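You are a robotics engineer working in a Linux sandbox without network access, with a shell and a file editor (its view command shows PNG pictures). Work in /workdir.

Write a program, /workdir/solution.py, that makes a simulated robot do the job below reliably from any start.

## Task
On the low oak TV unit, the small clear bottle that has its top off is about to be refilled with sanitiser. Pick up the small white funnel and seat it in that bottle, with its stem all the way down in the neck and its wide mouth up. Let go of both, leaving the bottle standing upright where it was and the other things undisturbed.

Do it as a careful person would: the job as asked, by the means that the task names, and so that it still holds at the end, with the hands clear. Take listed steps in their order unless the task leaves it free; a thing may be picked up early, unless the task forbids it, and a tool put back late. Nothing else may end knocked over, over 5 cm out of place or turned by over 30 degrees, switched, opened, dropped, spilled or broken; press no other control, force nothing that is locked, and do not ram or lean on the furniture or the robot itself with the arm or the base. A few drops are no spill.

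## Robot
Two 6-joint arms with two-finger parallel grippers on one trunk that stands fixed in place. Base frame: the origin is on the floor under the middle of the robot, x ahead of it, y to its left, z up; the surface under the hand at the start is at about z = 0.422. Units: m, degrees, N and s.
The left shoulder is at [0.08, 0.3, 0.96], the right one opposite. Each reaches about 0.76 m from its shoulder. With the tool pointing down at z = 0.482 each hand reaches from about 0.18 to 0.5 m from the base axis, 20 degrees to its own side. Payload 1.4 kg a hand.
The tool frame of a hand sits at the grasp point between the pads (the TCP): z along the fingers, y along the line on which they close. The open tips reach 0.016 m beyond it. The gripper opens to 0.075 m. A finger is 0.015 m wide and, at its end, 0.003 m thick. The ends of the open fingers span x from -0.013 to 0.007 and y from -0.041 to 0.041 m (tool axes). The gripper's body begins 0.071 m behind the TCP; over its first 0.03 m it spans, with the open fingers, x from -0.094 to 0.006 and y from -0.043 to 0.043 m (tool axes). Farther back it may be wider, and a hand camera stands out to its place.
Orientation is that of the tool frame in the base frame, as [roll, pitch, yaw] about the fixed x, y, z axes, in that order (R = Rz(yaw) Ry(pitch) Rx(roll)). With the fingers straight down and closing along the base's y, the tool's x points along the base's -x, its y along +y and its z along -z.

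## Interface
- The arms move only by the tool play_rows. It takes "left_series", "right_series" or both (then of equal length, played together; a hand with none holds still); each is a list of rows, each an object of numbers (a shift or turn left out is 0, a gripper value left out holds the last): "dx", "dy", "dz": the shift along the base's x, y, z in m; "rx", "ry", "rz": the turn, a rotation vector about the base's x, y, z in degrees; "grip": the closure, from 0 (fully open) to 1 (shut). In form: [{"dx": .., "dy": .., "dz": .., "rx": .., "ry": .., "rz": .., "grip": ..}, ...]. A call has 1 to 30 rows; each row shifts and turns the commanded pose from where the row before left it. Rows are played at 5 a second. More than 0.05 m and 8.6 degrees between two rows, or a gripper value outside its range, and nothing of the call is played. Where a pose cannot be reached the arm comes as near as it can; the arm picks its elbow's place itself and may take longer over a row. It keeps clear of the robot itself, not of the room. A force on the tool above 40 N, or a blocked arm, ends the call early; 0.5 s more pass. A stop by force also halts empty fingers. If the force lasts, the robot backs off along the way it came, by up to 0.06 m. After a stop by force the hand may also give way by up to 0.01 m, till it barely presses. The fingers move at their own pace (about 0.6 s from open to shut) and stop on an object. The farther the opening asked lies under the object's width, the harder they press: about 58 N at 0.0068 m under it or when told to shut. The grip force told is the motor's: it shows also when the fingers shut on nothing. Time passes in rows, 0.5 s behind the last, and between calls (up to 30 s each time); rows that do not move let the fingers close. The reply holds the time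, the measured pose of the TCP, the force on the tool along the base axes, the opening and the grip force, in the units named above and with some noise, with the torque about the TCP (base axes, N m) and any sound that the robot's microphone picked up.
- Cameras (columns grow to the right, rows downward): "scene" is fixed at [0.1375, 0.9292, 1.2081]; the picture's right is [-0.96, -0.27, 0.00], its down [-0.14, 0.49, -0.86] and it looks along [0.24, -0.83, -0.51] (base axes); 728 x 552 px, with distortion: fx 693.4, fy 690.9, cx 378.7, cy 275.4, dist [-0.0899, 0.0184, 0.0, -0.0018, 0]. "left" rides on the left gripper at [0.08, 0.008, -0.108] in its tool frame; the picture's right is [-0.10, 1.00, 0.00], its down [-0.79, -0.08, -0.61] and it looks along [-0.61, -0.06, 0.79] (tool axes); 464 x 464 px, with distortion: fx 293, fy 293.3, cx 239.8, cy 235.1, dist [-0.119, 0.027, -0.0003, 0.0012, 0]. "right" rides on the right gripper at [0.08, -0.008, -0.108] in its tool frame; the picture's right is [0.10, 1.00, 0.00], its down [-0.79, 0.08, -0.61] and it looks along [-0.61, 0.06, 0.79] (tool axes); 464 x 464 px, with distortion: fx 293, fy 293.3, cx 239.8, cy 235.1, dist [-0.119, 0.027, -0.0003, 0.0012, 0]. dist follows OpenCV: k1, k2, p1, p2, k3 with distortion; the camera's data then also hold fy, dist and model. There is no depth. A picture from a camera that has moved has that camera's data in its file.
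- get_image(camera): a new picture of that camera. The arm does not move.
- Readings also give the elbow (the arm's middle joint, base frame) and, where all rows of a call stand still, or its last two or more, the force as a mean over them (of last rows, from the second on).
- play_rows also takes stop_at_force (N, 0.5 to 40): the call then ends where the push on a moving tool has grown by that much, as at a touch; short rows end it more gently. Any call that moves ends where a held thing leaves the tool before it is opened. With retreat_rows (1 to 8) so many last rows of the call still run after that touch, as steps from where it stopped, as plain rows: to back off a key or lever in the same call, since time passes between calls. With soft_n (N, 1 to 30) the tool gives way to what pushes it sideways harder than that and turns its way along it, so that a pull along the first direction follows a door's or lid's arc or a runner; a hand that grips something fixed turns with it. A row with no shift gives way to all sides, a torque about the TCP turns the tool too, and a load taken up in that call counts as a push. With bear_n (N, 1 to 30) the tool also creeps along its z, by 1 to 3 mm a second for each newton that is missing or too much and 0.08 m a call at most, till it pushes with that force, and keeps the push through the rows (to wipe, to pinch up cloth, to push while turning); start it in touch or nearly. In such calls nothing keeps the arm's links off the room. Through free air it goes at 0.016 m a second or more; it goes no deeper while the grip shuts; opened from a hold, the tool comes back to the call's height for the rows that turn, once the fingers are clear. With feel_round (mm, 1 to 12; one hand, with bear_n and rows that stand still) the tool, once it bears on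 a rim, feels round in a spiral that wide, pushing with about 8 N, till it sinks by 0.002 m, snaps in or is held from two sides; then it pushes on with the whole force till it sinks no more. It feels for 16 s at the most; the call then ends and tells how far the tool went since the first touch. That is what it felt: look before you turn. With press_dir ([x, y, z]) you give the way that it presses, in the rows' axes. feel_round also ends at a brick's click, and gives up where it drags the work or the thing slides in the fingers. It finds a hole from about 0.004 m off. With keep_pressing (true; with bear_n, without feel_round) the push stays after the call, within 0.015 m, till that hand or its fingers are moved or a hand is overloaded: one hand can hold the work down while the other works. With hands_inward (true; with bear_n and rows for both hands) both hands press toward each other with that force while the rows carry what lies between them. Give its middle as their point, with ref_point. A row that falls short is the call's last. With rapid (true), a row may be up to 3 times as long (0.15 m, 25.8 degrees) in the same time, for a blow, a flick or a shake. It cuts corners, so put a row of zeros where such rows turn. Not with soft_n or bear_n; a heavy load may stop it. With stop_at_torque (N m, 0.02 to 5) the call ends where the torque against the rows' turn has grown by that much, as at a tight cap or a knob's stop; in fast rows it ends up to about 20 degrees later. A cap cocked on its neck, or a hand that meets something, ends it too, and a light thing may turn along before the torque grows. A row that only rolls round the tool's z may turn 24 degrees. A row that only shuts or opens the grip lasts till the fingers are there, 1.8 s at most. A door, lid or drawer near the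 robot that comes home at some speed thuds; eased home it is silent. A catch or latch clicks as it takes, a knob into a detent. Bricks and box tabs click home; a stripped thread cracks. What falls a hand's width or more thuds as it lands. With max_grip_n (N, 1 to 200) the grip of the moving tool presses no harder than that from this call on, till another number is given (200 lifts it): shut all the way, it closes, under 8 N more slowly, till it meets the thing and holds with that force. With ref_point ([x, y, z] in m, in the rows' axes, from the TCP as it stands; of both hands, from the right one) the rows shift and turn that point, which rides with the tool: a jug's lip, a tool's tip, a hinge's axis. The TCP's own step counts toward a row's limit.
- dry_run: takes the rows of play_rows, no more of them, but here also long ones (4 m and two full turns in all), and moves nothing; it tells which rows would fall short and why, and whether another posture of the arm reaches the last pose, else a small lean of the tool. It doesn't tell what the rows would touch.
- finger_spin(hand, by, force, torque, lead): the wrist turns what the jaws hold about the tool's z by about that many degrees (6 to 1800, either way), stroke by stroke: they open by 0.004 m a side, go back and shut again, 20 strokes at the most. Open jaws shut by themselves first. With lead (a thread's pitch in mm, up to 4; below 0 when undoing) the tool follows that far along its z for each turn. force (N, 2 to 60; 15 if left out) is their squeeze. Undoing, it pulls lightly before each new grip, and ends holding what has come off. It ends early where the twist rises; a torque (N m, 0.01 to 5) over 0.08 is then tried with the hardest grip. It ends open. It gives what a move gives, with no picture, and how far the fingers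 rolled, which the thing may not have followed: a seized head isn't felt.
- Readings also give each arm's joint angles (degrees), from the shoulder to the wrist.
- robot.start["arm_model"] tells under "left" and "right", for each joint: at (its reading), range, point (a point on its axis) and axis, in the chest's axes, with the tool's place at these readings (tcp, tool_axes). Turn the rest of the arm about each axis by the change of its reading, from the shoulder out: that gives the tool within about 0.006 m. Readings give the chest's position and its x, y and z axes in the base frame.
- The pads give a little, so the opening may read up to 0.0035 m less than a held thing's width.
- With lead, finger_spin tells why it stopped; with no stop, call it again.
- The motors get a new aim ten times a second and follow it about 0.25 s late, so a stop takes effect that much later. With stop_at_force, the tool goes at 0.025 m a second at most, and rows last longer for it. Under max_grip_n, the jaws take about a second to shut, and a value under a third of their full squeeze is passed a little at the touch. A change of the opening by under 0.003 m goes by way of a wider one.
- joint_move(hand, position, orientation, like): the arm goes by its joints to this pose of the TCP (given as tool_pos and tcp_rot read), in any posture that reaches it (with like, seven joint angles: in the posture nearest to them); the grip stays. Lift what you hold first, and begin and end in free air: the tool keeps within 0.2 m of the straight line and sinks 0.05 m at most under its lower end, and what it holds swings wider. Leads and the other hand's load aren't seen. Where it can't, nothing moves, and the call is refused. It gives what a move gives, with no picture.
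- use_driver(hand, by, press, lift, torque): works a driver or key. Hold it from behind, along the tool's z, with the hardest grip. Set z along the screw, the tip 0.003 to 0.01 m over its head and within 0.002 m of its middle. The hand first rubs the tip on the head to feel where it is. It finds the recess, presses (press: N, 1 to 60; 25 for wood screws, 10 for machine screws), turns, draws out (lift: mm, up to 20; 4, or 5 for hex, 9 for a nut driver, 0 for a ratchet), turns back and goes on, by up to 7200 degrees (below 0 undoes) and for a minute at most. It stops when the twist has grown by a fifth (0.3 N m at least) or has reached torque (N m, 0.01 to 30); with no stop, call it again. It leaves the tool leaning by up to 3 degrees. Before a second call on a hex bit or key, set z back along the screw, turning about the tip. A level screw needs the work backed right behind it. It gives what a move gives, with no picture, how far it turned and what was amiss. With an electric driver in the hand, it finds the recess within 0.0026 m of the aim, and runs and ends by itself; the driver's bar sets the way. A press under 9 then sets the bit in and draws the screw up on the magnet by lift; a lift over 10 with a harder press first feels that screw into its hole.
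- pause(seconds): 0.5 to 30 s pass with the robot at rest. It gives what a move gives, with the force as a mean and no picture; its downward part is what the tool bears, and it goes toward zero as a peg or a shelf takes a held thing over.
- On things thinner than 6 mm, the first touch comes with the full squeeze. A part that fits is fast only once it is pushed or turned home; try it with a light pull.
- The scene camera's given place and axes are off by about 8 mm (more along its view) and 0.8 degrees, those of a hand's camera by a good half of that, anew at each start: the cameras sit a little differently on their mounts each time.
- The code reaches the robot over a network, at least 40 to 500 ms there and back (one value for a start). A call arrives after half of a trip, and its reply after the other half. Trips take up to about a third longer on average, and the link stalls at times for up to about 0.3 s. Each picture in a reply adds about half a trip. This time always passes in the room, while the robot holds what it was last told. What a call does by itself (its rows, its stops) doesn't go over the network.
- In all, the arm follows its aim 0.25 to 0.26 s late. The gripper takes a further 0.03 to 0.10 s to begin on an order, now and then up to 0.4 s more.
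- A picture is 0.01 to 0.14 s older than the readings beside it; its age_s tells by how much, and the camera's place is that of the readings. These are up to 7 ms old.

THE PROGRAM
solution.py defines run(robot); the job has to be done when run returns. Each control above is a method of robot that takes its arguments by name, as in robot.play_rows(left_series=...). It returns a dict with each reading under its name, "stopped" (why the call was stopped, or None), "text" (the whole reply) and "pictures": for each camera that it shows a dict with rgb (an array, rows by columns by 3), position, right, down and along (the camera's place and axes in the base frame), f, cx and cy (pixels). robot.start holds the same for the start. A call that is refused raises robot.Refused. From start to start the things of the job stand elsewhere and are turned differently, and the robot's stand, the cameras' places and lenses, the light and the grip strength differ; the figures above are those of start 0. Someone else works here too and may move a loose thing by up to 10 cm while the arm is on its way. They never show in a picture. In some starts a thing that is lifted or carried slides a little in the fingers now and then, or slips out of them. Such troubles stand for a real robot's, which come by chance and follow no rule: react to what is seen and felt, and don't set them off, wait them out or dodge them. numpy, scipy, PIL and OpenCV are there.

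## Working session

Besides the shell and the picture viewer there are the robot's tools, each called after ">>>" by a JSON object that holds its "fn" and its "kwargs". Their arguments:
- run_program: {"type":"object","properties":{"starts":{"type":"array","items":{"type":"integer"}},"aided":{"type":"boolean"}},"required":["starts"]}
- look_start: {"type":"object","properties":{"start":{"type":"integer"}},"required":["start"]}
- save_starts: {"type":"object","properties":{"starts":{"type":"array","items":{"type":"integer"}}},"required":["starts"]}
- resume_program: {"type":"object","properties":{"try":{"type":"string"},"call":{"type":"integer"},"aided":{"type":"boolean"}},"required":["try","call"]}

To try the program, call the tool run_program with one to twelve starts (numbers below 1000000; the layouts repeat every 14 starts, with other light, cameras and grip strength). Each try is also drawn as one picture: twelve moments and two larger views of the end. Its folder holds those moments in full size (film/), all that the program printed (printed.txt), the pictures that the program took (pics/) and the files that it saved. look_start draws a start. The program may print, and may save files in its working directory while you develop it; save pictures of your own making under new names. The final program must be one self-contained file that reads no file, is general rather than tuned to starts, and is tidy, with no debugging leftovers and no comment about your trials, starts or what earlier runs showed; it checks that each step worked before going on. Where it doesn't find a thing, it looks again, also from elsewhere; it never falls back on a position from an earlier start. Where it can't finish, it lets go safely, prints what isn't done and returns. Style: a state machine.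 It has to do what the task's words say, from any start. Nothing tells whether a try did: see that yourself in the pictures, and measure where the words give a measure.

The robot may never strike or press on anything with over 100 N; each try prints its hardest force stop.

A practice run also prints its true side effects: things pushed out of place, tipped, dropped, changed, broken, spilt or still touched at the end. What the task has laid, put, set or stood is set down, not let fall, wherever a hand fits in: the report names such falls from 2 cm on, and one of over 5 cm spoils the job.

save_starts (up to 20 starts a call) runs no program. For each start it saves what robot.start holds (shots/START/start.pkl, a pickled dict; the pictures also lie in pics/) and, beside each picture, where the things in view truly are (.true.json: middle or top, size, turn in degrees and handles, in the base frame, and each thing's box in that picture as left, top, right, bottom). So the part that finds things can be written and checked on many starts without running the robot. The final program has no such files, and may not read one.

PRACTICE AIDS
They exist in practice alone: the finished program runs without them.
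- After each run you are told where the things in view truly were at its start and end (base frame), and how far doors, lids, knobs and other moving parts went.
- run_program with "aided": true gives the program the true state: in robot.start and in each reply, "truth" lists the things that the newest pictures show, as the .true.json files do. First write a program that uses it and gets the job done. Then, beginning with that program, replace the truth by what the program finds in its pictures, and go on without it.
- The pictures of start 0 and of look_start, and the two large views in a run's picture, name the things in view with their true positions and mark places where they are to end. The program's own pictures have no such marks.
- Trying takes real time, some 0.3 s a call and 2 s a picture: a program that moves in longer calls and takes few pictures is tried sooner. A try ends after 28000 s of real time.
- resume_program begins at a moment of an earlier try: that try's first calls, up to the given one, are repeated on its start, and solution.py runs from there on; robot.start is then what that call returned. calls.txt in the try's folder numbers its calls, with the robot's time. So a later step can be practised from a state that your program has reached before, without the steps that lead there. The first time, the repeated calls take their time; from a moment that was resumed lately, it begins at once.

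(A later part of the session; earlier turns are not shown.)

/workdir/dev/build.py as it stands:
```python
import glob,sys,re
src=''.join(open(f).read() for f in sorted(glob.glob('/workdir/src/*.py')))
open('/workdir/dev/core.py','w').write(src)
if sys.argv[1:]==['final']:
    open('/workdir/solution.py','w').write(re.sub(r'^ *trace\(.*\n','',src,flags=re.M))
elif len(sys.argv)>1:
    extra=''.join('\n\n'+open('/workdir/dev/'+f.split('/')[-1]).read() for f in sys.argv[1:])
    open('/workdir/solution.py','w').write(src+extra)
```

```bash
cd /workdir; python3 dev/build.py final; cd dev; python3 lint.py; cd ..; grep -n "trace\|_tb\|truth" solution.py; wc -l solution.py; cp solution.py dev/old/final_v5.py; cp -r src dev/old/src_v5; cat src/g_job.py
```

```text
lines 1656 False False False
long 1578 121 stands = length((self.neck() - self.mouth) * LEVEL) < 0.004 
unused ['_', '__init__']
undefined set()
1656 solution.py


# ---------------------------------------------------------------- the job

# Where each hand looks over the table from, as (x, y, z, heading, tilt); it waits at the first.
LOOKOUTS = {
    "left": [(0.31, 0.33, 0.80, -35, 0), (0.42, 0.10, 0.78, -20, 5), (0.33, 0.02, 0.78, 0, -8)],
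    "right": [(0.28, -0.30, 0.80, 40, 0), (0.36, -0.10, 0.78, 25, 0), (0.46, -0.02, 0.78, 20, 10)],
}
FAINT, SURE, PLAIN = 0.4, 0.55, 0.8  # shares of a fitted outline that the picture shows
FULL_DEPTH = FUNNEL_HEIGHT - SEAT  # of a seated funnel's tip in the neck
HOVER = 0.008  # how far over the neck the stem's tip is centred
AIM_OFF = (0.0, 0.0, 0.0015, -0.0015, 0.0)  # tried in turn, away from the camera, whose distances are least sure
RANGE_BIAS = -0.0005  # beside the white funnel, the clear bottle looks a little nearer than it is
MOST_STATES = 120


def lookout(arm, number):
    *pos, heading, tilt = LOOKOUTS[arm.name][number]
    return np.array(pos), Rotation.from_euler("yz", [180 - tilt, heading], degrees=True).as_matrix()


def track(view, shape, expected, rivals=(), hidden_by=None):
    """A thing's pose, about where it is expected or else at a rival guess, and the share of edges that agree."""
    steps = np.arange(-0.009, 0.0091, 0.001)
    shifts = lattice(steps, steps, [0.0]) @ frame_along(unit(expected.pos - view.pos)).T

    def fits_from(guess):
        scores = match(view, shape, guess, shifts, on_wood=False, hidden_by=hidden_by)
        return [fit(view, shape, Pose(guess.pos + shift, guess.axis), 0.008, 5.0, hidden_by, reaches)
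                for shift in (0 * UP, shifts[scores.argmax()]) for reaches in (WIDE_SEARCH, NARROW_SEARCH)]

    fits = fits_from(expected)
    if max(agree for _, agree in fits) < PLAIN:
        fits += [(pose, agree - 0.06) for guess in rivals for pose, agree in fits_from(guess)]
    pose, agree = max(fits, key=lambda f: f[1])
    trace("track", view=view, shape=shape, pose=pose, agree=agree, expected=expected)
    return pose, agree


def swung(funnel, pivot):
    """Poses that the funnel may have swung to round a pivot."""
    steps = np.radians(np.arange(-56, 57, 14))
    swings = turn(lattice(steps, steps, [0.0]) @ frame_along(funnel.axis).T)
    return [Pose(pivot + swing @ (funnel.pos - pivot), swing @ funnel.axis) for swing in swings]


def believed(pose, agree, last=None):
    """A fitted pose, or None if the picture doesn't bear it out. A faint one counts where the thing was just seen."""
    stayed = last and length(pose.pos - last.pos) < 0.004
    return pose if agree > (FAINT if stayed else SURE) else None


def track_funnel(view, last):
    """The funnel's pose, if it is still about where it was; else None."""
    rivals = [Pose(last.pos + 0.016 * way, last.axis) for way in bearing(np.arange(6) * np.pi / 3) @ view.axes.T]
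    return believed(*track(view, FUNNEL, last, rivals), last)


def track_bottle(view, top, hidden_by, last=None):
    """The pose of the upright bottle with its top about there, or None. Its clear neck is easily misjudged."""
    rivals = [Pose(top + UP * rise, UP) for rise in (-0.012, -0.006, 0.006, 0.012)]
    return believed(*track(view, BOTTLE, Pose(top, UP), rivals, hidden_by), last)


def search(view, shape, expected, span, hidden_by=None):
    """Fits of a thing on the table within the span of where it is expected, the best first."""
    area = (expected.pos[:2] - span, expected.pos[:2] + span)
    fits = []
    for yaw in [0] if abs(expected.axis[2]) > 0.9 else [-0.25, 0, 0.25]:
        for rise in (-0.012, 0, 0.012):
            stance = Pose(UP * (expected.pos[2] + rise), turn(UP * yaw) @ expected.axis)
            guesses = scan(view, shape, [stance], area, least=0.1, on_wood=False)[:2]
            fits += [fit(view, shape, guess, hidden_by=hidden_by) for _, guess in guesses]
    fits.sort(key=lambda f: -f[1])
    trace("find_near", view=view, shape=shape, pose=fits and fits[0][0], agree=fits[0][1] if fits else 0, expected=expected)
    return fits


def find_funnel(view, expected):
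    return next((pose for pose, agree in search(view, FUNNEL, expected, 0.05) if agree > SURE), None)


def find_bottle(view, expected, hidden_by):
    for pose, _ in search(view, BOTTLE, Pose(expected.pos, UP), 0.045, hidden_by)[:3]:
        bottle = track_bottle(view, pose.pos, hidden_by)
        if bottle and (cap_pinkness(view, bottle) or 0) < PINK:
            return bottle
    return None


def level_by_bottles(arm, view):
    """Square a hand's axes and its view by the small bottles in the picture."""
    guesses = [pose for _, pose in scan(view, BOTTLE, [BOTTLE_STANDING])[:3]]
    fits = [fit(view, BOTTLE, guess, reaches=(3, 2, 1.5, 1.5)) for guess in guesses]
    axes = [pose.axis for pose, agree in fits if agree > 0.5 and degrees_between(pose.axis, UP) < 9]
    arm.level(view, unit(sum(axes, 0.5 * UP)))


def settled(funnel):
    """The funnel in the nearest of the ways in which it can rest on the table."""
    x, y, z = funnel.axis
    stance = STANDING if z > 0.8 else UPSIDE_DOWN if z < -0.5 else lying(np.arctan2(y, x))
    return Pose(funnel.pos * LEVEL + stance.pos, stance.axis)


def is_seated(funnel, bottle):
    offset = funnel.pos - bottle.pos
    beside = length(offset - funnel.axis * (offset @ funnel.axis))
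    return offset @ bottle.axis < SEAT + 0.006 and beside < 0.008 and degrees_between(funnel.axis, bottle.axis) < 15


class Job:
    """The state machine. Each state is a method that gives the next state."""

    def __init__(self, robot):
        self.robot = robot
        self.arms = [Arm(robot, "left"), Arm(robot, "right")]
        self.arm = self.arms[0]  # the one at work
        self.room = None
        self.leg = None
        self.funnel = None  # its pose as the working hand saw it before gripping it
        self.held = None  # its pose in the tool frame while it is gripped
        self.gripped_at = None  # the tool's pose when it gripped
        self.doubted = None  # where the funnel was mapped when the hand last found it elsewhere
        self.lost_funnel = 0  # times that a reaching hand didn't find it again
        self.dead_ends = 0  # times that no plan was found since the funnel was last moved
        self.failures = []  # legs that went wrong
        self.mouth = None  # where the bottle's mouth was before the stem touched it
        self.missed_entries = 0
        self.range_error = 0.0  # how much too far off the camera takes the neck to be, compared with the stem
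        self.obstacle = None  # why the last plan failed
        self.done = False

    def run(self):
        state = self.survey
        for count in range(MOST_STATES + 3):
            trace("state", name=state.__name__, job=self)
            try:
                state = state() if count < MOST_STATES else self.give_up()
            except Stopped:
                trace("stopped", why=_tb.format_exc().splitlines()[-1][-60:])
                state = self.rethink
            if state is None or self.done:
                break
        if self.done:
            print("Done: the funnel is seated in the bottle.")
        else:
            print(f"Not done: the funnel is not seated in the bottle, as {self.obstacle or 'too many steps failed'}.")

    # ------------------------------------------------------------ moves

    def travel(self, arm, pos, rot):
        if not arm.aim_known:
            arm.settle_aim()
        near = length(pos - arm.pos) < 0.05 and Rotation.from_matrix(rot @ arm.rot.T).magnitude() < 0.3
        if not (near and arm.move(pos, rot)):
            arm.follow(route(self.room, arm, pos, rot, self.held), 0.08 if self.held else 0.12)

    def stand_off(self, pos, rot):
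        self.travel(self.arm, pos + STAND_OFF * way_out(rot), rot)

    def park(self, arm):
        self.travel(arm, *lookout(arm, 0))

    def placing(self, hold, target):
        """The tool's pose that puts the hold at the target with the least turn."""
        rot = turn(turn_onto(self.arm.rot @ hold.axis, target.axis)) @ self.arm.rot
        return target.pos - rot @ hold.pos, rot

    def bring(self, hold, target, offset):
        """Move straight till the hold is at the target plus the offset, unless that takes a large turn."""
        pos, rot = self.placing(hold, target)
        return degrees_between(self.arm.rot @ hold.axis, target.axis) < 12 and self.arm.move(pos + offset, rot)

    def lift(self):
        """Raise the gripped funnel a little. Tells whether it came along."""
        try:
            self.arm.shift(UP * 0.02)
        except Stopped:
            return False
        return self.arm.holds_something() and bool(self.see_held(self.arm.look()))

    def back_off(self):
        arm = self.arm
        if arm.pos[2] < TABLE_Z + 0.19:
            arm.shift(0.035 * UP if self.held else -0.022 * arm.rot @ FINGER_LINE)
            arm.shift(0.06 * way_out(arm.rot))

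    def let_go(self):
        self.held = None
        self.arm.set_fingers(self.leg.grip.opening if self.leg else OPEN_GAP)
        self.back_off()
        self.arm.set_fingers(OPEN_GAP)

    # ------------------------------------------------------------ sights

    def see_held(self, view):
        """Measure anew how the funnel sits in the fingers. A faint outline can only confirm the last measure."""
        expected = self.arm.from_tool(self.held)
        if view.shows(FUNNEL.edges(expected, view.pos, 0.003)[0]).mean() < 0.4:  # hidden by the fingers
            return expected if self.arm.holds_something() else None
        funnel, agree = track(view, FUNNEL, expected, swung(expected, self.arm.pos))
        if agree > SURE:
            self.held = self.arm.to_tool(funnel)
            return funnel
        return believed(funnel, agree, expected) and expected

    def see_neck(self, memory=0.0):
        """Measure funnel and bottle in one picture, keeping a share of the bottle's last distance.

        Tells whether both were found.
        """
        view, before = self.arm.look(), self.room.bottle
        funnel = self.see_held(view)
        bottle = funnel and track_bottle(view, before.pos, funnel, before)
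        if bottle:
            change = self.sight() * ((bottle.pos - before.pos) @ self.sight())
            self.room.bottle = Pose(bottle.pos - memory * change, bottle.axis)
        trace("neck", depth=round(self.depth() * 1000, 1), miss=-self.from_stem(self.neck()), tilt=round(self.tilt(), 1))
        return bool(bottle)

    def note_funnel(self, view, funnel):
        """Keep the funnel's pose, and square the hand's axes by the way it rests on the table."""
        if on_table(funnel):
            funnel = self.arm.level(view, funnel.axis, settled(funnel).axis)(funnel)
            self.arm.table_error = (funnel.pos - settled(funnel).pos)[2]
        self.funnel, self.room.funnel = funnel, settled(funnel) if on_table(funnel) else funnel

    def sight(self):
        return unit(self.room.bottle.pos - self.arm.pos - self.arm.rot @ self.arm.camera_pos)

    def neck(self):
        """The middle of the bottle's mouth."""
        return self.room.bottle.pos - self.range_error * self.sight()

    def depth(self):
        """How far the held funnel's tip is below the top of the neck."""
        funnel = self.arm.from_tool(self.held)
        return (self.neck() - funnel.pos + FUNNEL_HEIGHT * funnel.axis) @ self.room.bottle.axis

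    def tilt(self):
        return degrees_between(self.arm.rot @ self.held.axis, self.room.bottle.axis)

    def stem(self, rise=None):
        """A point on the held funnel's stem in the tool frame: so far over its tip, else the nearest to the neck."""
        return self.held.pos - self.held.axis * (FUNNEL_HEIGHT - (max(self.depth(), 0) if rise is None else rise))

    def from_stem(self, point, rise=None):
        """The way from that point of the stem to another."""
        return point - self.arm.pos - self.arm.rot @ self.stem(rise)

    def stem_is_inside(self):
        return self.depth() > 0.003 and length(self.from_stem(self.neck()) * LEVEL) < 0.006

    def met_rim(self, lowered_from):
        """Whether the tip has come to stand on the rim. If so, its seeming height there corrects the range."""
        heights = lowered_from[-2:] + [-self.depth()]
        stalled = len(heights) > 2 and heights[0] - heights[2] < 0.0013 and max(heights) < 0.0055
        if not (stalled and (self.arm.bears_down() or sum(height < 0.0015 for height in lowered_from) > 3)):
            return False
        steepness = self.sight() @ self.room.bottle.axis
        error = self.range_error - np.median(heights) * steepness / (steepness ** 2 + 0.1)
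        self.range_error = np.clip(error, -0.0035, 0.0035)
        trace("range", error=round(self.range_error * 1000, 1))
        return True

    # ------------------------------------------------------------ states

    def survey(self):
        """Look over the table from both hands and the fixed camera."""
        arms = sorted(self.arms, key=lambda arm: arm is not self.arm)
        views = []
        for number in range(2 + min(self.dead_ends, 1)):
            for arm in arms:
                self.travel(arm, *lookout(arm, number))
                views.append(arm.look())
                level_by_bottles(arm, views[-1])
                if number:
                    self.park(arm)
        views.append(View(self.robot.get_image(camera="scene")["pictures"]["scene"]))
        self.room = Room(views, self.room.posts if self.room and self.dead_ends < 2 else [])
        for arm in arms:  # after a dead end, hope for more reach till a closer look tells
            arm.table_error = 0.008 * self.dead_ends - 0.005
        trace("room", room=self.room, views=views)
        return self.choose

    def choose(self):
        """Plan the next leg: which hand, which grip, and where to."""
        room = self.room
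        missing = [name for name, thing in (("funnel", room.funnel), ("open bottle", room.bottle), ("wall", room.wall))
                   if not thing]
        holding = (self.arm, self.leg.grip._replace(hold=self.held)) if self.held else ()
        leg = None if missing else plan(room, self.arms, self.failures, *holding)
        trace("plan", leg=leg)
        if not leg:
            self.obstacle = f"the {missing[0]} was not found" if missing else "no hand can take it there"
            self.dead_ends += 1
            return self.give_up if self.dead_ends > 4 else self.put_back if self.held else self.survey
        self.leg, self.obstacle = leg, None
        if leg.arm is not self.arm:
            self.park(self.arm)
            self.arm = leg.arm
        return self.carry if self.held else self.approach

    def approach(self):
        """Bring the open hand near the funnel and find it from there."""
        arm, room = self.arm, self.room
        mapped = room.funnel
        self.stand_off(*best_pose(room, arm, self.leg.grip, mapped))
        view = arm.look()
        funnel = find_funnel(view, mapped)
        if not funnel:
            return self.survey
        self.note_funnel(view, funnel)
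        confirmed = self.doubted is not None and length(mapped.pos - self.doubted) < 0.015
        if length((room.funnel.pos - mapped.pos) * LEVEL) > 0.025 and not confirmed:
            self.doubted = mapped.pos
            return self.survey
        room.shift(room.funnel.pos - mapped.pos)
        return self.reach

    def reach(self):
        """Bring the fingers round the funnel, looking on the way."""
        arm, room = self.arm, self.room
        leg = plan(room, self.arms, self.failures, arm)
        trace("plan", leg=leg)
        if not leg:
            return self.choose
        self.leg = leg
        pos, rot = best_pose(room, arm, leg.grip, room.funnel)
        self.stand_off(pos, rot)
        arm.set_fingers(leg.grip.opening)
        if leg.manner == "rake":
            return self.rake
        back = -rot @ FINGER_LINE
        for offset in (STAND_OFF * way_out(rot), 0.05 * way_out(rot), 0.022 * back, 0 * back):
            moved = any(self.bring(leg.grip.hold, self.funnel, offset + short * back) for short in (0, 0.002, 0.004))
            view = arm.look()
            funnel = moved and track_funnel(view, self.funnel)
            if not funnel:
                self.lost_funnel += 1
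                return self.recover if moved and self.lost_funnel < 2 else self.rethink
            self.note_funnel(view, funnel)
        return self.grip

    def grip(self):
        """Centre the fingers on the funnel, close them lightly, lift it and see that it comes along."""
        arm, hold = self.arm, self.leg.grip.hold
        for _ in range(4):
            miss = arm.to_tool(self.funnel).pos - hold.pos
            trace("grip", miss=miss)
            if np.all(np.abs(miss) < [0.0025, 0.0012, 0.003]):
                break
            if abs(miss[2]) > 0.003:
                arm.shift(arm.rot @ miss, hold.pos, 0.02)
            arm.trim(hold.pos, self.funnel.pos, arm.rot[:, :2], 0.0008)
            self.funnel = track_funnel(arm.look(), self.funnel) or self.funnel
        if length(arm.to_tool(self.funnel).pos - hold.pos) > 0.008:
            return self.rethink
        self.held, self.gripped_at = arm.to_tool(self.funnel), (arm.pos, arm.rot)
        arm.shut()
        trace("shut", gap=arm.gap)
        if not arm.holds_something():
            return self.rethink
        if self.leg.manner == "tug":
            return self.tug
        if not self.lift():
            arm.move(*self.gripped_at)
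            self.held = None
            return self.rethink
        self.dead_ends = 0
        return self.carry if degrees_between(self.held.axis, hold.axis) < 12 else self.choose

    def tug(self):
        """Slide the funnel in from the edge of reach, to where it can be gripped well."""
        moved = self.arm.shift((self.leg.target.pos - self.room.funnel.pos) * LEVEL + 0.004 * UP)
        if not (moved and self.arm.holds_something()):
            self.held = None
            return self.rethink
        self.dead_ends = 0
        self.let_go()
        return self.survey

    def rake(self):
        """Set one finger before the mouth of a funnel that no grip reaches, and push it round toward the arm."""
        arm, hold = self.arm, self.leg.grip.hold
        back, inward = -arm.rot @ FINGER_LINE, unit((arm.base - self.funnel.pos) * LEVEL)

        def go(offset):
            return arm.shift(self.funnel.pos + offset - arm.from_tool(hold).pos, hold.pos, 0.03)

        for offset in (0.05 * way_out(arm.rot), 0.022 * back, 0 * back):
            self.funnel = track_funnel(arm.look(), self.funnel)
            if not self.funnel:
                return self.recover
            go(offset)
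        if any(go(short * inward - RAKE_DIP * UP) for short in (0.008, 0.012, 0.016, 0.02)):
            trace("raked", view=arm.look() and 0)
            arm.shift(self.leg.target.pos - self.room.funnel.pos, hold.pos, 0.03)
            trace("raked", view=arm.look() and 0)
        self.back_off()
        return self.survey

    def carry(self):
        """Take the funnel to just before its target, and look at both from there."""
        arm, room = self.arm, self.room
        target = self.leg.target if on_table(self.leg.target) else seated_in(room.bottle)
        goal = best_pose(room, arm, self.leg.grip._replace(hold=self.held), target)
        if goal is None:
            return self.choose
        self.stand_off(*goal)
        view = arm.look()
        funnel = self.see_held(view)
        if not funnel:
            return self.put_back if arm.holds_something() else self.recover
        if on_table(target):
            level_by_bottles(arm, view)
            return self.set_down
        bottle = find_bottle(view, room.bottle, funnel)
        if not bottle and arm.shift(-0.03 * way_out(arm.rot)):
            view = arm.look()
            bottle = find_bottle(view, room.bottle, self.see_held(view) or funnel)
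        if not bottle:
            return self.put_back
        bottle = arm.level(view, bottle.axis)(bottle)
        elsewhere = length((bottle.pos - room.bottle.pos) * LEVEL) > 0.025
        if not elsewhere:
            room.shift(bottle.pos - room.bottle.pos)
        room.bottle, self.range_error = bottle, RANGE_BIAS
        if elsewhere:
            return self.choose
        if arm.solve(*self.placing(self.held, seated_in(bottle)))[1] < 0.015:  # farther off than planned for
            self.stand_off(*(best_pose(room, arm, self.leg.grip._replace(hold=self.held), seated_in(bottle)) or goal))
        return self.align

    def align(self):
        """Hold the funnel upright, a finger's width over the neck."""
        for depth in (-0.03, -0.014, -0.014, -0.014):
            if not (self.bring(self.held, seated_in(self.room.bottle), UP * (FULL_DEPTH - depth)) and self.see_neck()):
                return self.recover
            if depth > -0.02 and self.tilt() < 3:
                break
        return self.enter

    def enter(self):
        """Steer the stem's tip into the neck, a few millimetres for each picture.

        The shoulder sticks the most, so the tip is first put on the arc along which the shoulder lowers it.
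        """
        arm, lowered_from = self.arm, []
        self.mouth = self.neck()
        for step in range(25):
            tip, height = self.stem(0), -self.depth()
            way = unit(arm.levers(arm.joints, tip)[0][1])
            across = frame_along(way)[:, :2]
            aside = unit(self.sight() * LEVEL) * AIM_OFF[self.missed_entries % len(AIM_OFF)]
            miss = self.from_stem(self.neck() + aside - 0.0003 * unit(way * LEVEL), 0)
            off, over_rim = length(miss @ across), height > 0.0015
            trace("enter", miss=miss @ across, height=round(height * 1000, 1))
            lowering = off < (0.0008 + 0.00003 * step if over_rim else 0.003)
            if over_rim:
                self.mouth = self.neck()
            if lowering:
                arm.creep(tip, 0.7 * miss * over_rim, across, 0.004 if over_rim else 0.003)
                lowered_from.append(height)
            elif not over_rim:
                break
            elif off > 0.0035:
                arm.shift(miss + way * HOVER / way[2], tip, 0.02)
            else:
                arm.creep(tip, 0.7 * miss, across, height - np.clip(height, HOVER - 0.003, HOVER + 0.001))
            if not self.see_neck(memory=0.5) or (lowering and self.met_rim(lowered_from)) or self.tilt() > 7:
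                break
            if self.stem_is_inside():
                return self.insert
            if arm.spare < 0.003:  # a straight arm can't be steered
                return self.rethink
        return self.withdraw

    def insert(self):
        """Lower the stem down the neck, seeing at each step that it is inside, and let go at the bottom."""
        arm, last = self.arm, FULL_DEPTH - 0.0015
        for depth, doubt in ((0.013, 0.002), (last, 0.002), (last, 0.0045), (last, 0.0055)):
            by = self.from_stem(self.mouth) * LEVEL - UP * (depth - self.depth())
            if not (arm.shift(by, self.stem(), 0.015) and self.see_neck(memory=0.5) and self.stem_is_inside()):
                break
            stands = length((self.neck() - self.mouth) * LEVEL) < 0.004 or degrees_between(self.room.bottle.axis, UP) < 2
            if stands and self.depth() > last - doubt:
                self.let_go()
                return self.check
            arm.trim(self.stem(), self.mouth, np.eye(3)[:, :2], 0.0018)
        return self.withdraw

    def withdraw(self):
        """Lift the stem clear of the neck, to aim again."""
        self.missed_entries += 1
        self.arm.shift(UP * max(0.014 + self.depth(), 0.003), self.stem())
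        self.room.bottle = Pose(self.room.bottle.pos - (self.room.bottle.axis - UP) * BOTTLE_HEIGHT, UP)
        if self.missed_entries % len(AIM_OFF) == 0:
            return self.rethink
        if not self.see_neck():
            return self.recover
        return self.enter if self.tilt() < 4 else self.align

    def set_down(self):
        """Put the funnel on the table, for a new grip or for the other hand."""
        for height in (0.03, 0.008):
            offset = UP * (self.arm.table_error + height)
            if not (self.bring(self.held, self.leg.target, offset) and self.see_held(self.arm.look())):
                return self.put_back if self.arm.holds_something() else self.recover
        self.bring(self.held, self.leg.target, UP * (self.arm.table_error - 0.001))
        self.let_go()
        return self.survey

    def put_back(self):
        """Put the funnel down where it was picked up, to look again with empty hands."""
        self.failures.append(self.leg)
        pos, rot = self.gripped_at
        self.stand_off(pos, rot)
        for offset in (0.02 * UP, 0 * UP):
            self.arm.move(pos + offset, rot)
        self.let_go()
        return self.survey

    def check(self):
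        """See, from up to three places, that the funnel sits deep and upright in the standing bottle."""
        arm, room = self.arm, self.room
        room.funnel = None
        for _ in range(3):
            view = arm.look()
            bottle = find_bottle(view, room.bottle, seated_in(room.bottle))
            funnel = bottle and believed(*track(view, FUNNEL, seated_in(bottle), swung(seated_in(bottle), bottle.pos)))
            trace("check", funnel=funnel, bottle=bottle)
            if funnel and is_seated(funnel, bottle) and degrees_between(bottle.axis, UP) < 8:
                return self.finish
            room.funnel = funnel or room.funnel
            arm.shift(-0.01 * way_out(arm.rot))
        return self.choose if room.funnel else self.survey

    def rethink(self):
        """Count a failure against this hand and grip, so that the next plan prefers others."""
        self.failures += [self.leg] if self.leg else []
        return self.recover

    def recover(self):
        """Get clear after a stop or a failed step, and go on with or without the funnel."""
        if self.held and self.arm.holds_something():
            self.back_off()
            return self.choose
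        bottle = self.room and self.room.bottle
        at_neck = bottle and length(self.arm.pos - seated_in(bottle).pos) < 0.05
        self.let_go()
        return self.check if at_neck else self.survey

    def finish(self):
        self.done = True
        self.park(self.arm)

    def give_up(self):
        if self.held:
            self.put_back()
        self.park(self.arm)


def run(robot):
    Job(robot).run()
```

```bash
cd /workdir; cat src/f_plan.py; ls runs/057_start2033; cat dev/t_why.py
```

```text
# ---------------------------------------------------------------- grips and plans

SPINS = np.radians(np.arange(0, 360, 4.0))
STAND_OFF = 0.085  # from a place of work to where the hand first looks at it
FINGERTIP = np.array([0.001, 0.0, 0.016])  # midway between the two, in the tool frame
FINGER_LINE = unit(np.array([0.3, 0.0, 0.95]))  # the way the fingers point, in the tool frame
WALL_SLOPE = np.radians(27)  # of the funnel's wall near the rim, from its axis
STOP_COST = 10  # what putting the funnel down on the way weighs against awkward poses
FAILURE_COST = 6  # and what a grip weighs that has just failed
RAKE_DIP = 0.007  # how far a raking finger sinks as it comes in from the edge of reach
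# Heights to travel at, each with the clearance that it must gain to be chosen. The lowest relies on the map.
TRAVEL_HEIGHTS = ((0.55, 0.025), (0.61, 0.0), (0.66, 0.002), (0.72, 0.0045), (0.78, 0.007))
DETOURS = np.array([(0, 0, 0), (0.06, 0, 0), (0.05, 0.08, 0), (0.05, -0.08, 0), (0.12, 0, 0)])  # away from the trunk

# A way to hold the funnel: its pose in the tool frame, the fingers' opening round it, what speaks against it,
# and the tool's axes where they are not free to turn round the funnel.
Grip = namedtuple("Grip", "hold opening cost rot", defaults=[None])
# An arm takes the funnel there with that grip: it carries it, tugs it along the table or rakes it with one finger.
Leg = namedtuple("Leg", "arm grip target manner", defaults=["carry"])


def across_rim(slant, depth, cost):
    """Both fingers outside the rim, so far beyond it and leaning so far from the funnel's axis."""
    return Grip(Pose(FINGERTIP - depth * FINGER_LINE, np.array([-np.sin(slant), 0.0, -np.cos(slant)])), 0.061, cost)


def on_wall(slant, side, askew=0.0, bite=0.011):
    """One finger in the mouth and one outside, leaning so far along the wall and so far across it.

    Fingers that are askew must bite deeper, since the funnel slides back as they turn it square.
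    """
    down_wall, outward = np.array([np.sin(slant), 0.0, np.cos(slant)]), np.array([0.0, side, 0.0])
    sine, cosine = np.sin(WALL_SLOPE + askew), np.cos(WALL_SLOPE + askew)
    wedge = 0.02 * askew
    rim = FINGERTIP - (bite + 0.008 * np.sin(askew)) * FINGER_LINE - outward * wedge / 2
    hold = Pose(rim - FUNNEL_RADIUS * (cosine * outward - sine * down_wall), -cosine * down_wall - sine * outward)
    return Grip(hold, 0.022 + wedge, 3 + 4 * (slant - 0.3) ** 2 + 30 * askew ** 2)


def on_stem(slant):
    """Both fingertips on the stem."""
    axis = np.array([-np.sin(slant), 0.0, -np.cos(slant)])
    return Grip(Pose(FINGERTIP - 0.0045 * FINGER_LINE + 0.035 * axis, axis), 0.019, 4)


GRIPS = ([across_rim(slant, 0.014, 0) for slant in np.radians(np.arange(10, 62, 4))]
         + [across_rim(slant, 0.008, 1.5) for slant in np.radians(np.arange(-30, 135, 6))]
         + [on_wall(slant, side) for slant in np.radians(np.arange(-12, 50, 10)) for side in (1, -1)]
         + [on_wall(slant, side, askew) for slant, side, askew in lattice([0.1, 0.5], [1, -1], [0.35, 0.6, 0.85])]
         + [on_stem(slant) for slant in np.radians(np.arange(100, 285, 12))])
# These take only the brink of the rim: they reach farther, but aren't trusted to carry the funnel.
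TUGS = [on_wall(*lean, bite=0.005) for lean in lattice([0.0, 0.3, 0.6], [1, -1], [0.0, 0.2, 0.4, 0.6])]


def can_seat(hold):
    """Whether a hold leaves the stem free and is firm enough to steer it."""
    return (hold.pos - FINGERTIP) @ hold.axis < 0.022 and abs(hold.axis[1]) < 0.68


def seated_in(bottle):
    return Pose(bottle.pos + bottle.axis * SEAT, bottle.axis)


def on_table(funnel):
    return funnel.pos[2] < TABLE_Z + BOTTLE_HEIGHT - 0.015


def way_out(rot):
    """The direction in which the hand leaves a place: between straight up and straight back."""
    return unit(UP - rot[..., 2])


def hindrances(room, cameras, target):
    """How much other things are in each camera's way to the funnel on the table, or to the bottle's top and foot."""
    for drop in [0] if on_table(target) else [0.045, 0.1]:
        sights = np.linspace(cameras, target.pos - UP * drop, 12, axis=1)
        yield (0.012 - room.clearance(sights, 0, on_table(target))) / 0.006


def tool_poses(room, arm, grips, target, spins=SPINS):
    """For each grip, the tool's poses round the axis of a funnel at the target, and how awkward each is."""
    frames = np.array([frame_along(grip.hold.axis).T for grip in grips])
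    rots = frame_along(target.axis) @ turn(spins[:, None] * UP) @ frames[:, None]
    pos = target.pos - np.einsum("gsij,gj->gsi", rots, [grip.hold.pos for grip in grips])
    openings = np.array([[grip.opening] for grip in grips])
    upward = rots[..., 2, :]
    half_widths = FINGER_FRAME[:, 1] + openings[..., None] / 2
    fingers = (upward * [1, 0, 1]) @ FINGER_FRAME.T - np.abs(upward[..., 1:2]) * half_widths
    body = upward @ HAND_BALLS[:, :3].T - HAND_BALLS[:, 3] - 0.008
    over_table = pos[..., 2] + np.minimum(fingers.min(axis=-1), body.min(axis=-1)) - TABLE_Z
    cameras = pos + rots @ arm.camera_pos
    camera_rise = np.degrees(np.arcsin(unit(cameras - target.pos)[..., 2]))
    able = (over_table > 0) & (upward[..., 2] < -0.3)
    if not on_table(target):
        able &= (camera_rise > -5) & (camera_rise < 55) & np.array([[can_seat(grip.hold)] for grip in grips])
    joints, spare = arm.solve(pos[able] + UP * arm.table_error * on_table(target), rots[able])
    back_joints, back_spare = arm.solve(pos[able] + STAND_OFF * way_out(rots[able]), rots[able])
    reached = arm.can_take(joints, spare, True) & arm.can_take(back_joints, back_spare, True)
    able[able] = reached
    costs = np.full(able.shape, np.inf)
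    if able.any():
        joints, back_joints, spare, rise = joints[reached], back_joints[reached], spare[reached], camera_rise[able]
        back_gap = room.clearance(*arm.balls(back_joints, OPEN_GAP))
        gap = room.clearance(*arm.balls(joints, openings[np.nonzero(able)[0], 0]), on_table(target))
        gap = np.minimum(gap, back_gap + 0.005)
        shoulder_left = np.degrees(arm.limits[1, 1] - joints[:, 1])
        wants = [(0.035 - spare) / 0.015, (0.05 - gap) / 0.016, (0.012 - over_table[able]) / 0.005,
                 (0.045 - arm.trunk_gap(back_joints)) / 0.012, (11 - shoulder_left) / 4.5, 4.5 - shoulder_left,
                 np.abs(joints[:, 4]) / 0.8, np.abs(joints[:, 5]) / 2, (15 - rise) / 15,
                 *hindrances(room, cameras[able], target)]
        if on_table(target):
            wants += [(0.02 - gap) / 0.003, (0.025 - back_gap) / 0.004]
        else:
            wants += [(0.02 - spare) / 0.008, (rise - 30) / 20]
        costs[able] = np.where(gap > 0.008, np.sum(np.maximum(wants, 0) ** 2, axis=0), np.inf)
    return pos, rots, costs


def best_pose(room, arm, grip, target):
    """The least awkward tool pose for the target, or None."""
    if grip.rot is not None:
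        return target.pos - grip.rot @ grip.hold.pos, grip.rot
    pos, rots, costs = (values[0] for values in tool_poses(room, arm, [grip], target))
    return (pos[costs.argmin()], rots[costs.argmin()]) if np.isfinite(costs.min()) else None


def route(room, arm, pos, rot, held):
    """Joint angles that take a hand up, across and down, as low and as directly as the things allow.

    Clearance ranks above reach, as a path that the arm can't follow only makes it stop.
    """
    options = []
    for leave, arrive in sorted(product(DETOURS, DETOURS), key=lambda detours: length(detours).sum()):
        for height, dislike in TRAVEL_HEIGHTS:
            rise, can_rise = arm.line(at_height(arm.pos + leave, max(arm.pos[2], height)), arm.rot)
            sink, can_sink = arm.line(pos, rot, (at_height(pos + arrive, max(pos[2], height)), rot))
            path = np.vstack([rise, np.linspace(rise[-1], sink[0], 20), sink])
            gap = room.clearance(*arm.balls(path[5:-5], OPEN_GAP, held)).min() if room else height - 0.745
            possible = can_rise and can_sink and arm.trunk_gap(path[9:-9]).min() > 0.005
            options.append((gap > 0.012, possible and gap > 0, min(gap, 0.035) - dislike, path))
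        clear, possible, score, path = max(options, key=lambda option: option[:3])
        if clear and possible and score > 0.015:
            break
    trace("route", tried=len(options), clear=clear, possible=possible, score=round(score * 1000))
    return path


def from_edge(room, spots):
    """How far spots on the table are from its front edge."""
    away, wall = room.wall
    return spots @ away - wall + TABLE_DEPTH


def free_of(room, spots):
    """Those of the spots on the table that are clear of the things and of the front edge."""
    things = np.array([post.top for post in room.posts] + [room.bottle.pos])
    clear = length((spots[:, None] - things) * LEVEL).min(axis=1) > 0.07
    return spots[clear & (from_edge(room, spots) > 0.065)]


def resting_places(room):
    """Ways to put the funnel down on the table, in front of the things."""
    away, wall = room.wall
    along = np.cross(UP, away)
    things = np.array([post.top for post in room.posts] + [room.bottle.pos]) @ along
    spots = lattice(wall - TABLE_DEPTH + np.array([0.07, 0.105, 0.14]),
                    np.arange(things.min() + 0.04, things.max() + 0.02, 0.035)) @ [away, along]
    stances = [STANDING] + [lying(angle) for angle in np.arange(12) * np.pi / 6]
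    return [Pose(spot + stance.pos + 0.02 * stance.axis * LEVEL, stance.axis)
            for spot in free_of(room, spots) for stance in stances]


def tipped(place):
    """The funnel on its rim, turned up just so far that it will roll over into the lying pose."""
    dip = np.radians(18)
    return Pose(at_height(place.pos, TABLE_Z + FUNNEL_RADIUS * np.cos(dip)),
                unit(place.axis * LEVEL) * np.cos(dip) - UP * np.sin(dip))


def distrust(arm, grip, failures):
    """What the legs that have failed say against a grip."""
    return sum(FAILURE_COST * np.exp(-(degrees_between(grip.hold.axis, leg.grip.hold.axis) / 15) ** 2)
               for leg in failures if leg.arm is arm and leg.grip.opening == grip.opening)


def plan_tug(room, arm, failures):
    """What it costs to draw the funnel a little nearer to an arm, and that leg."""
    funnel = room.funnel
    costs = tool_poses(room, arm, TUGS, funnel)[2].min(axis=1)
    costs += [STOP_COST + grip.cost + distrust(arm, grip, failures) for grip in TUGS]
    spots = free_of(room, funnel.pos + 0.06 * bearing(SPINS))
    spot = min(spots, key=lambda spot: length(spot - arm.base), default=funnel.pos)
    helps = length(spot - arm.base) < length(funnel.pos - arm.base) - 0.015
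    return costs.min() if helps else np.inf, Leg(arm, TUGS[costs.argmin()], Pose(spot, funnel.axis), "tug")


def rake_poses(room, arm):
    """Tool poses within reach that have one open finger just before the top of the lying funnel's mouth."""
    funnel = room.funnel
    choices = lattice(np.arange(-100, 101, 10), np.arange(-30, 31, 5), np.arange(130, 171, 5), [0, 3, 6, 9])
    heading, depth = np.arctan2(*(funnel.pos - arm.base)[1::-1]), choices[:, 3] / 1000
    rots = turn(UP * heading) @ Rotation.from_euler("zxy", choices[:, :3], degrees=True).as_matrix()
    edgewise, facing, _ = (funnel.axis @ rots).T
    half_gap = np.sign(facing)[:, None] * rots[:, :, 1] * OPEN_GAP / 2
    rise = np.outer(FUNNEL_RADIUS - depth, unit(UP - funnel.axis * funnel.axis[2]))
    tip = funnel.pos + rise + np.outer(0.004 + 0.006 * np.abs(edgewise), funnel.axis)
    pos = tip - half_gap - rots @ FINGERTIP
    joints, spare = arm.solve(pos + UP * arm.table_error, rots)
    shoulder_left = np.degrees(arm.limits[1, 1] - joints[:, 1])
    wants = [(0.009 - depth) / 0.003, (1 - np.abs(facing)) / 0.2, (3 - shoulder_left) / 1.5, (0.015 - spare) / 0.008]
    able = arm.can_take(joints, spare - 0.004) & ((tip - 2 * half_gap)[:, 2] > TABLE_Z + RAKE_DIP + 0.005)
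    return pos[able], rots[able], np.sum(np.maximum(wants, 0) ** 2, axis=0)[able]


def plan_rake(room, arm):
    """The leg that pushes a lying funnel stem first, which turns its mouth toward the arm; or None."""
    funnel = room.funnel
    inward, stemward = unit((arm.base - funnel.pos) * LEVEL), unit(-funnel.axis * LEVEL)
    middle = funnel.pos + 0.02 * stemward
    strokes = free_of(room, middle + np.vstack([far * bearing(SPINS) for far in (0.03, 0.045, 0.06)])) - middle
    pos, rots, costs = rake_poses(room, arm)
    if not (len(pos) and len(strokes) and on_table(funnel) and abs(funnel.axis[2]) < 0.8 and inward @ stemward > -0.7):
        return None
    stroke = strokes[length(strokes - 0.06 * unit(stemward + 0.2 * inward)).argmin()]
    gap = np.min([room.clearance(*arm.balls(arm.solve(pos + by, rots)[0], OPEN_GAP))
                  for by in (0, stroke, STAND_OFF * way_out(rots))], axis=0)
    best = np.where(gap > 0.008, costs + np.maximum((0.025 - gap) / 0.008, 0) ** 2, np.inf).argmin()
    trace("rake", choice=pos[best], gap=round(gap[best] * 1000), cost=round(costs[best], 1), stroke=stroke)
    grip = Grip(Pose((funnel.pos - pos[best]) @ rots[best], funnel.axis @ rots[best]), OPEN_GAP, 0, rots[best])
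    return Leg(arm, grip, Pose(funnel.pos + stroke, funnel.axis), "rake") if gap[best] > 0.008 else None


def plan(room, arms, failures, first_arm=None, holding=None):
    """The first leg of the easiest way to the bottle, with stops on the table where no grip serves both ends."""
    options = [(arm, grip) for arm in arms for grip in GRIPS]
    dislike = np.array([grip.cost + distrust(arm, grip, failures) for arm, grip in options])

    def costs(target):
        return np.concatenate([tool_poses(room, arm, GRIPS, target, SPINS[::2])[2].min(axis=1) for arm in arms])

    if holding:
        firsts, at_start = [(first_arm, holding)], np.zeros(1)
    else:
        firsts, to_grip = options, costs(room.funnel)
        first_arms = [first_arm] if first_arm else arms
        at_start = dislike + to_grip + [0 if arm in first_arms else np.inf for arm, _ in options]
        tug_cost, tug = min((plan_tug(room, arm, failures) for arm in first_arms), key=lambda option: option[0])
        if tug_cost < at_start.min():
            return tug
        if to_grip.min() == np.inf:
            return plan_rake(room, min(first_arms, key=lambda arm: length(room.funnel.pos - arm.base)))
    if at_start.min() == np.inf:
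        return None

    def first_leg(target, at_target):
        if on_table(target):
            doubt = sum(FAILURE_COST / 2 for leg in failures if length(leg.target.pos - target.pos) < 0.03)
            doubt += max((0.105 - from_edge(room, target.pos - 0.02 * target.axis)) / 0.025, 0) ** 2  # it may roll off
        else:
            doubt = distrust(first_arm, holding, failures) if holding else 0
        return at_start + doubt + (tool_poses(room, first_arm, [holding], target)[2].min() if holding else at_target)

    targets = [seated_in(room.bottle)]
    table = [costs(targets[0])]
    if first_leg(targets[0], table[0]).min() > STOP_COST + at_start.min() + table[0].min() + 2:
        targets += resting_places(room)
        table += [costs(target) for target in targets[1:]]
    table = np.array(table)
    legs = (dislike + table[:, None] + table).min(axis=-1) + STOP_COST
    rest = np.r_[0, np.full(len(targets) - 1, np.inf)]
    for _ in range(3):
        rest = np.minimum(rest, (legs + rest).min(axis=1))
    ends = list(zip(targets, table, rest))
    if not can_seat(holding.hold) if holding else room.funnel.axis[2] < 0:
        ends += [(tipped(place), costs(tipped(place)), cost) for place, _, cost in ends if place.axis[2] < 0.8]
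    total = np.array([first_leg(target, at_target) + cost for target, at_target, cost in ends])
    end, option = np.unravel_index(total.argmin(), total.shape)
    trace("cost", total=round(total.min(), 1), rest=round(ends[end][2], 1))
    return Leg(*firsts[option], ends[end][0]) if np.isfinite(total.min()) else None
calls.txt
film
film.png
log.pkl
pics
printed.txt
solution.py
trace.txt
from t_opts import *
def room_of(s):
    room,arms,p=true_room(s); away=bearing(np.radians(-45.)); room.wall=(away,.189+p@away); return room,arms
def why(room,arm,grips,target,spins=SPINS):
    frames = np.array([frame_along(grip.hold.axis).T for grip in grips])
    rots = frame_along(target.axis) @ turn(spins[:, None] * UP) @ frames[:, None]
    pos = target.pos - np.einsum("gsij,gj->gsi", rots, [grip.hold.pos for grip in grips])
    openings = np.array([[grip.opening] for grip in grips]); upward = rots[..., 2, :]
    fingers = (upward * [1, 0, 1]) @ FINGER_FRAME.T - np.abs(upward[..., 1:2]) * (FINGER_FRAME[:, 1] + openings[..., None] / 2)
    body = upward @ HAND_BALLS[:, :3].T - HAND_BALLS[:, 3] - 0.008
    over = pos[..., 2] + np.minimum(fingers.min(axis=-1), body.min(axis=-1)) - TABLE_Z
    G,S=np.nonzero((over>-.004)&(upward[...,2]<-.1)); p,r=pos[G,S],rots[G,S]
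    q,sp=arm.solve(p,r); qb,spb=arm.solve(p+STAND_OFF*way_out(r),r)
    lim=lambda q:np.degrees(np.minimum(q-arm.limits[0],arm.limits[1]-q))
    gap=room.clearance(*arm.balls(q,openings[G,0])); gb=room.clearance(*arm.balls(qb,OPEN_GAP))
    v=np.column_stack([-over[G,S]*1000,(r[:,2,2]+.3)*50,(0.004-sp)*1000,(0.004-spb)*1000,4.5-lim(q).min(1),4.5-lim(qb).min(1),(0.008-gap)*1000,(0.003-gb)*1000])
    tot=np.maximum(v,0).sum(1)
    for k in np.argsort(tot)[:6]: print(arm.name[0],name(grips[G[k]]),round(np.degrees(spins[S[k]])),'tot %.1f'%tot[k],dict((n,round(x,1)) for n,x in zip('table down spare spareb lim limb gap gapb'.split(),v[k].tolist()) if x>0),np.degrees(q[k]).round())
def lie(centre,yaw):
    st=lying(np.radians(yaw)); return Pose(np.r_[centre,0]+st.pos+0.0205*st.axis*LEVEL,st.axis)
if __name__=='__main__':
  for s,c,yaw in((10,[.536,-.022],82),(9,[.634,.186],-91)):
    room,arms=room_of(s); print(s,np.degrees(arms[0].limits).round())
    for a in arms: why(room,a,GRIPS,lie(c,yaw))
```

```bash
cd /workdir; grep -v "^track\|^find_near\|^route" runs/057_start2033/trace.txt | cut -c1-200 | head -70; cat runs/057_start2033/printed.txt | tail -5
```

```text
== survey call 0 t=0 left [453.5 223.9 750.6] gap 74.9 held None
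  route tried 5 clear True possible True score 28
  follow move [-143.6 106.1 49.3] miss [1.5 -0.6 0.6] jm [-0.3 -0.2 0.0 -0.3 0.3 -0.3] lag [0.5 -0.6 0.3 -0.1 0.0 0.6]
  route tried 5 clear True possible True score 28
  follow move [-92.1 -166.4 -34.3] miss [-0.1 0.8 1.0] jm [0.2 -0.3 0.1 0.1 -0.0 0.2] lag [-0.4 -0.5 0.3 -0.6 0.3 -0.5]
  route tried 5 clear True possible True score 28
  follow move [108.3 -229.1 -20.6] miss [-2.5 0.5 -1.9] jm [-0.0 0.2 0.1 0.2 -0.3 0.2] lag [-0.2 0.6 -0.5 0.2 -0.0 -0.6]
  route tried 5 clear True possible True score 28
  follow move [-107.7 229.7 22.1] miss [1.4 0.1 0.3] jm [-0.1 -0.1 -0.0 -0.3 0.2 -0.2] lag [0.2 -0.7 0.3 -0.2 0.1 0.5]
  route tried 5 clear True possible True score 28
  follow move [80.3 199.1 -21.1] miss [-1.1 -1.1 -0.7] jm [0.0 0.3 -0.2 0.5 -0.2 0.1] lag [0.2 0.5 -0.1 -0.0 -0.1 0.2]
  route tried 5 clear True possible True score 28
  follow move [-78.8 -199.0 20.7] miss [0.6 -0.6 0.7] jm [0.1 -0.5 0.4 -0.5 -0.3 -0.1] lag [-0.2 -0.3 -0.1 0.0 0.0 -0.2]
  room F [503.1 -24.9 469.5][0.0 0.0] B [425.7 57.3 513.0][0.0 0.0] ['[611.9 60.6 546.0]', '[557.2 5.3 546.0]', '[403.6 -163.4 622.0]', '[403.6 -163.4 672.0]', '[640.1 86.5 546.0]'] (-42, np.float64(0
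== choose call 13 t=23 left [311.4 330.1 800.3] gap 74.9 held None
  cost total 4.3 rest 0.0
  plan ('right', 'A', '[-3.2 0.0 2.6]', '[-66.9 0.0 -74.3]', 42, '[425.7 57.3 538.5][0.0 0.0]')
  follow move [-1.4 -0.1 -0.3] miss [-1.8 0.3 0.6] jm [0.2 -0.2 0.1 0.3 -0.2 0.2] lag [-0.0 0.1 0.2 0.1 -0.1 0.2]
== approach call 14 t=54 right [280.6 -300.6 800.7] gap 74.9 held None
  route tried 5 clear True possible True score 31
  follow move [188.0 278.1 -252.0] miss [-0.1 1.2 -0.5] jm [0.0 0.1 -0.3 0.3 0.2 0.1] lag [0.1 0.7 0.0 -0.8 -0.5 0.2]
  #16 find_near F 0.42 [567.6 19.1 474.3][-8.5 -7.5] d[64.5 44.0 4.8]  TF[547, -123, 435] t66 TB[435, 63] t0
== survey call 16 t=60 right [467.7 -20.8 547.7] gap 74.9 held None
  route tried 5 clear True possible True score 31
  follow move [-187.7 -279.2 252.3] miss [-0.2 0.5 1.2] jm [0.1 -0.4 0.1 0.1 0.1 -0.2] lag [-0.2 -0.4 0.2 0.3 0.2 -0.1]
  follow move [1.8 -0.3 -0.6] miss [1.2 -0.5 -2.0] jm [-0.1 0.6 -0.3 -0.2 0.0 -0.2] lag [-0.1 0.2 -0.1 -0.2 0.3 -0.1]
  route tried 5 clear True possible True score 35
  follow move [80.1 199.5 -20.9] miss [-2.1 -0.5 -0.2] jm [0.1 -0.0 0.2 0.2 0.0 -0.1] lag [0.1 0.8 -0.5 0.3 -0.0 0.4]
  route tried 5 clear True possible True score 35
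  follow move [-77.9 -199.6 20.2] miss [2.8 -1.2 1.0] jm [-0.2 -0.2 -0.1 -0.3 -0.2 -0.4] lag [0.0 -0.6 0.5 -0.2 -0.1 0.0]
  route tried 5 clear True possible True score 35
  follow move [108.4 -229.3 -17.9] miss [-2.4 -1.2 -0.9] jm [-0.2 0.3 -0.2 0.5 -0.2 -0.2] lag [0.0 0.5 -0.1 -0.0 -0.1 -0.1]
  route tried 5 clear True possible True score 35
  follow move [-108.1 231.3 21.1] miss [1.9 -0.2 0.7] jm [0.1 -0.1 -0.1 -0.1 -0.1 -0.1] lag [0.1 -0.7 0.5 -0.3 0.4 0.5]
  room F [546.5 -102.3 444.2]<yaw 90 tilt 67> B [430.4 59.9 513.0][0.0 0.0] ['[616.5 56.1 546.0]', '[555.6 -1.9 546.0]', '[401.1 -165.4 622.0]', '[401.1 -165.4 672.0]', '[646.5 82.3 546.0]'] (-43, np.
== choose call 27 t=83 right [282.8 -301.2 801.0] gap 74.9 held None
  rake choice [515.5 -130.0 467.4] gap -43 cost 13.0 stroke [-10.4 -59.1 0.0]
  plan None
== survey call 27 t=83 right [282.8 -301.2 801.0] gap 74.9 held None
  follow move [-2.8 1.2 -1.0] miss [-3.4 0.1 -1.6] jm [0.0 0.4 0.1 0.3 0.1 0.2] lag [0.1 0.2 0.2 0.2 0.2 0.2]
  follow move [-1.9 0.2 -0.7] miss [-1.6 -0.6 1.2] jm [-0.1 -0.3 0.1 0.3 0.0 -0.2] lag [-0.0 0.4 0.2 0.1 0.3 0.5]
  route tried 5 clear True possible True score 35
  follow move [83.6 199.6 -18.2] miss [-1.5 -0.6 -0.7] jm [-0.0 0.1 0.1 0.2 0.2 -0.1] lag [0.2 0.7 -0.4 0.3 0.1 0.4]
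  route tried 5 clear True possible True score 35
  follow move [-78.7 -199.6 20.6] miss [1.0 -1.1 1.9] jm [-0.2 -0.3 -0.2 0.3 -0.2 -0.1] lag [-0.0 -0.5 0.5 -0.8 -0.1 -0.2]
  route tried 5 clear True possible True score 35
  follow move [111.1 -228.9 -21.4] miss [-1.6 0.2 -1.9] jm [-0.0 0.5 -0.4 0.5 -0.1 -0.1] lag [-0.1 0.3 0.0 -0.1 -0.2 -0.3]
  route tried 5 clear True possible True score 35
  follow move [-108.6 230.3 22.1] miss [0.5 -0.3 1.2] jm [-0.1 -0.4 0.1 -0.1 0.1 -0.2] lag [0.2 -0.4 0.2 -0.4 0.2 0.6]
  route tried 5 clear True possible True score 35
  follow move [179.0 281.1 -21.9] miss [-2.2 -0.9 -0.9] jm [0.1 -0.1 0.5 0.0 -0.2 0.2] lag [0.1 0.9 -0.8 0.4 -0.1 0.2]
  route tried 5 clear True possible True score 35
  follow move [-177.6 -279.3 20.9] miss [0.5 0.7 1.1] jm [-0.0 -0.3 -0.0 0.1 0.2 0.0] lag [-0.2 -0.5 0.4 -0.6 0.1 -0.4]
  route tried 5 clear True possible True score 35
  follow move [19.5 -309.7 -21.2] miss [-1.5 1.3 -1.3] jm [0.0 0.3 0.0 0.3 -0.1 0.1] lag [-0.2 0.5 -0.3 0.2 -0.2 -0.5]
  route tried 5 clear True possible True score 35
  follow move [-18.7 309.0 21.6] miss [1.8 -0.1 0.0] jm [0.0 -0.0 -0.1 -0.3 -0.0 -0.2] lag [0.2 -0.8 0.4 -0.2 0.3 0.5]
  room F [556.1 -101.6 444.2]<yaw 90 tilt 67> B [438.1 63.5 513.0][0.0 0.0] ['[628.8 61.8 546.0]', '[566.8 1.7 546.0]', '[404.9 -164.5 622.0]', '[404.9 -164.5 672.0]', '[659.3 90.9 546.0]'] (-43, np.f
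== choose call 44 t=149 right [280.5 -299.3 801.1] gap 74.9 held None
  rake choice [525.0 -129.1 467.4] gap -45 cost 13.1 stroke [-10.4 -59.1 0.0]
  plan None
== survey call 44 t=149 right [280.5 -299.3 801.1] gap 74.9 held None
  follow move [-0.5 -0.7 -1.1] miss [-2.6 -1.2 -1.6] jm [-0.1 0.2 0.4 -0.1 -0.1 -0.3] lag [-0.0 0.6 -0.0 -0.4 -0.2 -0.0]
  follow move [-1.8 0.1 0.0] miss [-1.3 0.4 0.7] jm [-0.0 -0.1 0.1 0.3 0.1 0.3] lag [0.2 -0.6 0.3 0.1 0.2 0.1]
  route tried 5 clear True possible True score 35
  follow move [82.5 200.9 -18.5] miss [-2.7 -1.2 -0.9] jm [0.0 -0.2 0.6 -0.2 0.1 0.1] lag [0.1 1.0 -1.0 0.6 0.2 0.3]
  route tried 5 clear True possible True score 35
  follow move [-77.5 -198.9 20.7] miss [0.8 -0.3 1.5] jm [0.0 -0.2 -0.2 0.3 -0.2 0.1] lag [-0.2 -0.6 0.6 -0.8 -0.1 -0.5]
  route tried 5 clear True possible True score 35
  follow move [111.2 -229.8 -20.8] miss [-3.1 -0.2 -1.1] jm [-0.2 0.2 0.1 0.4 0.1 -0.4] lag [0.0 0.6 -0.4 0.0 -0.4 0.0]
Not done: the funnel is not seated in the bottle, as no hand can take it there.
```

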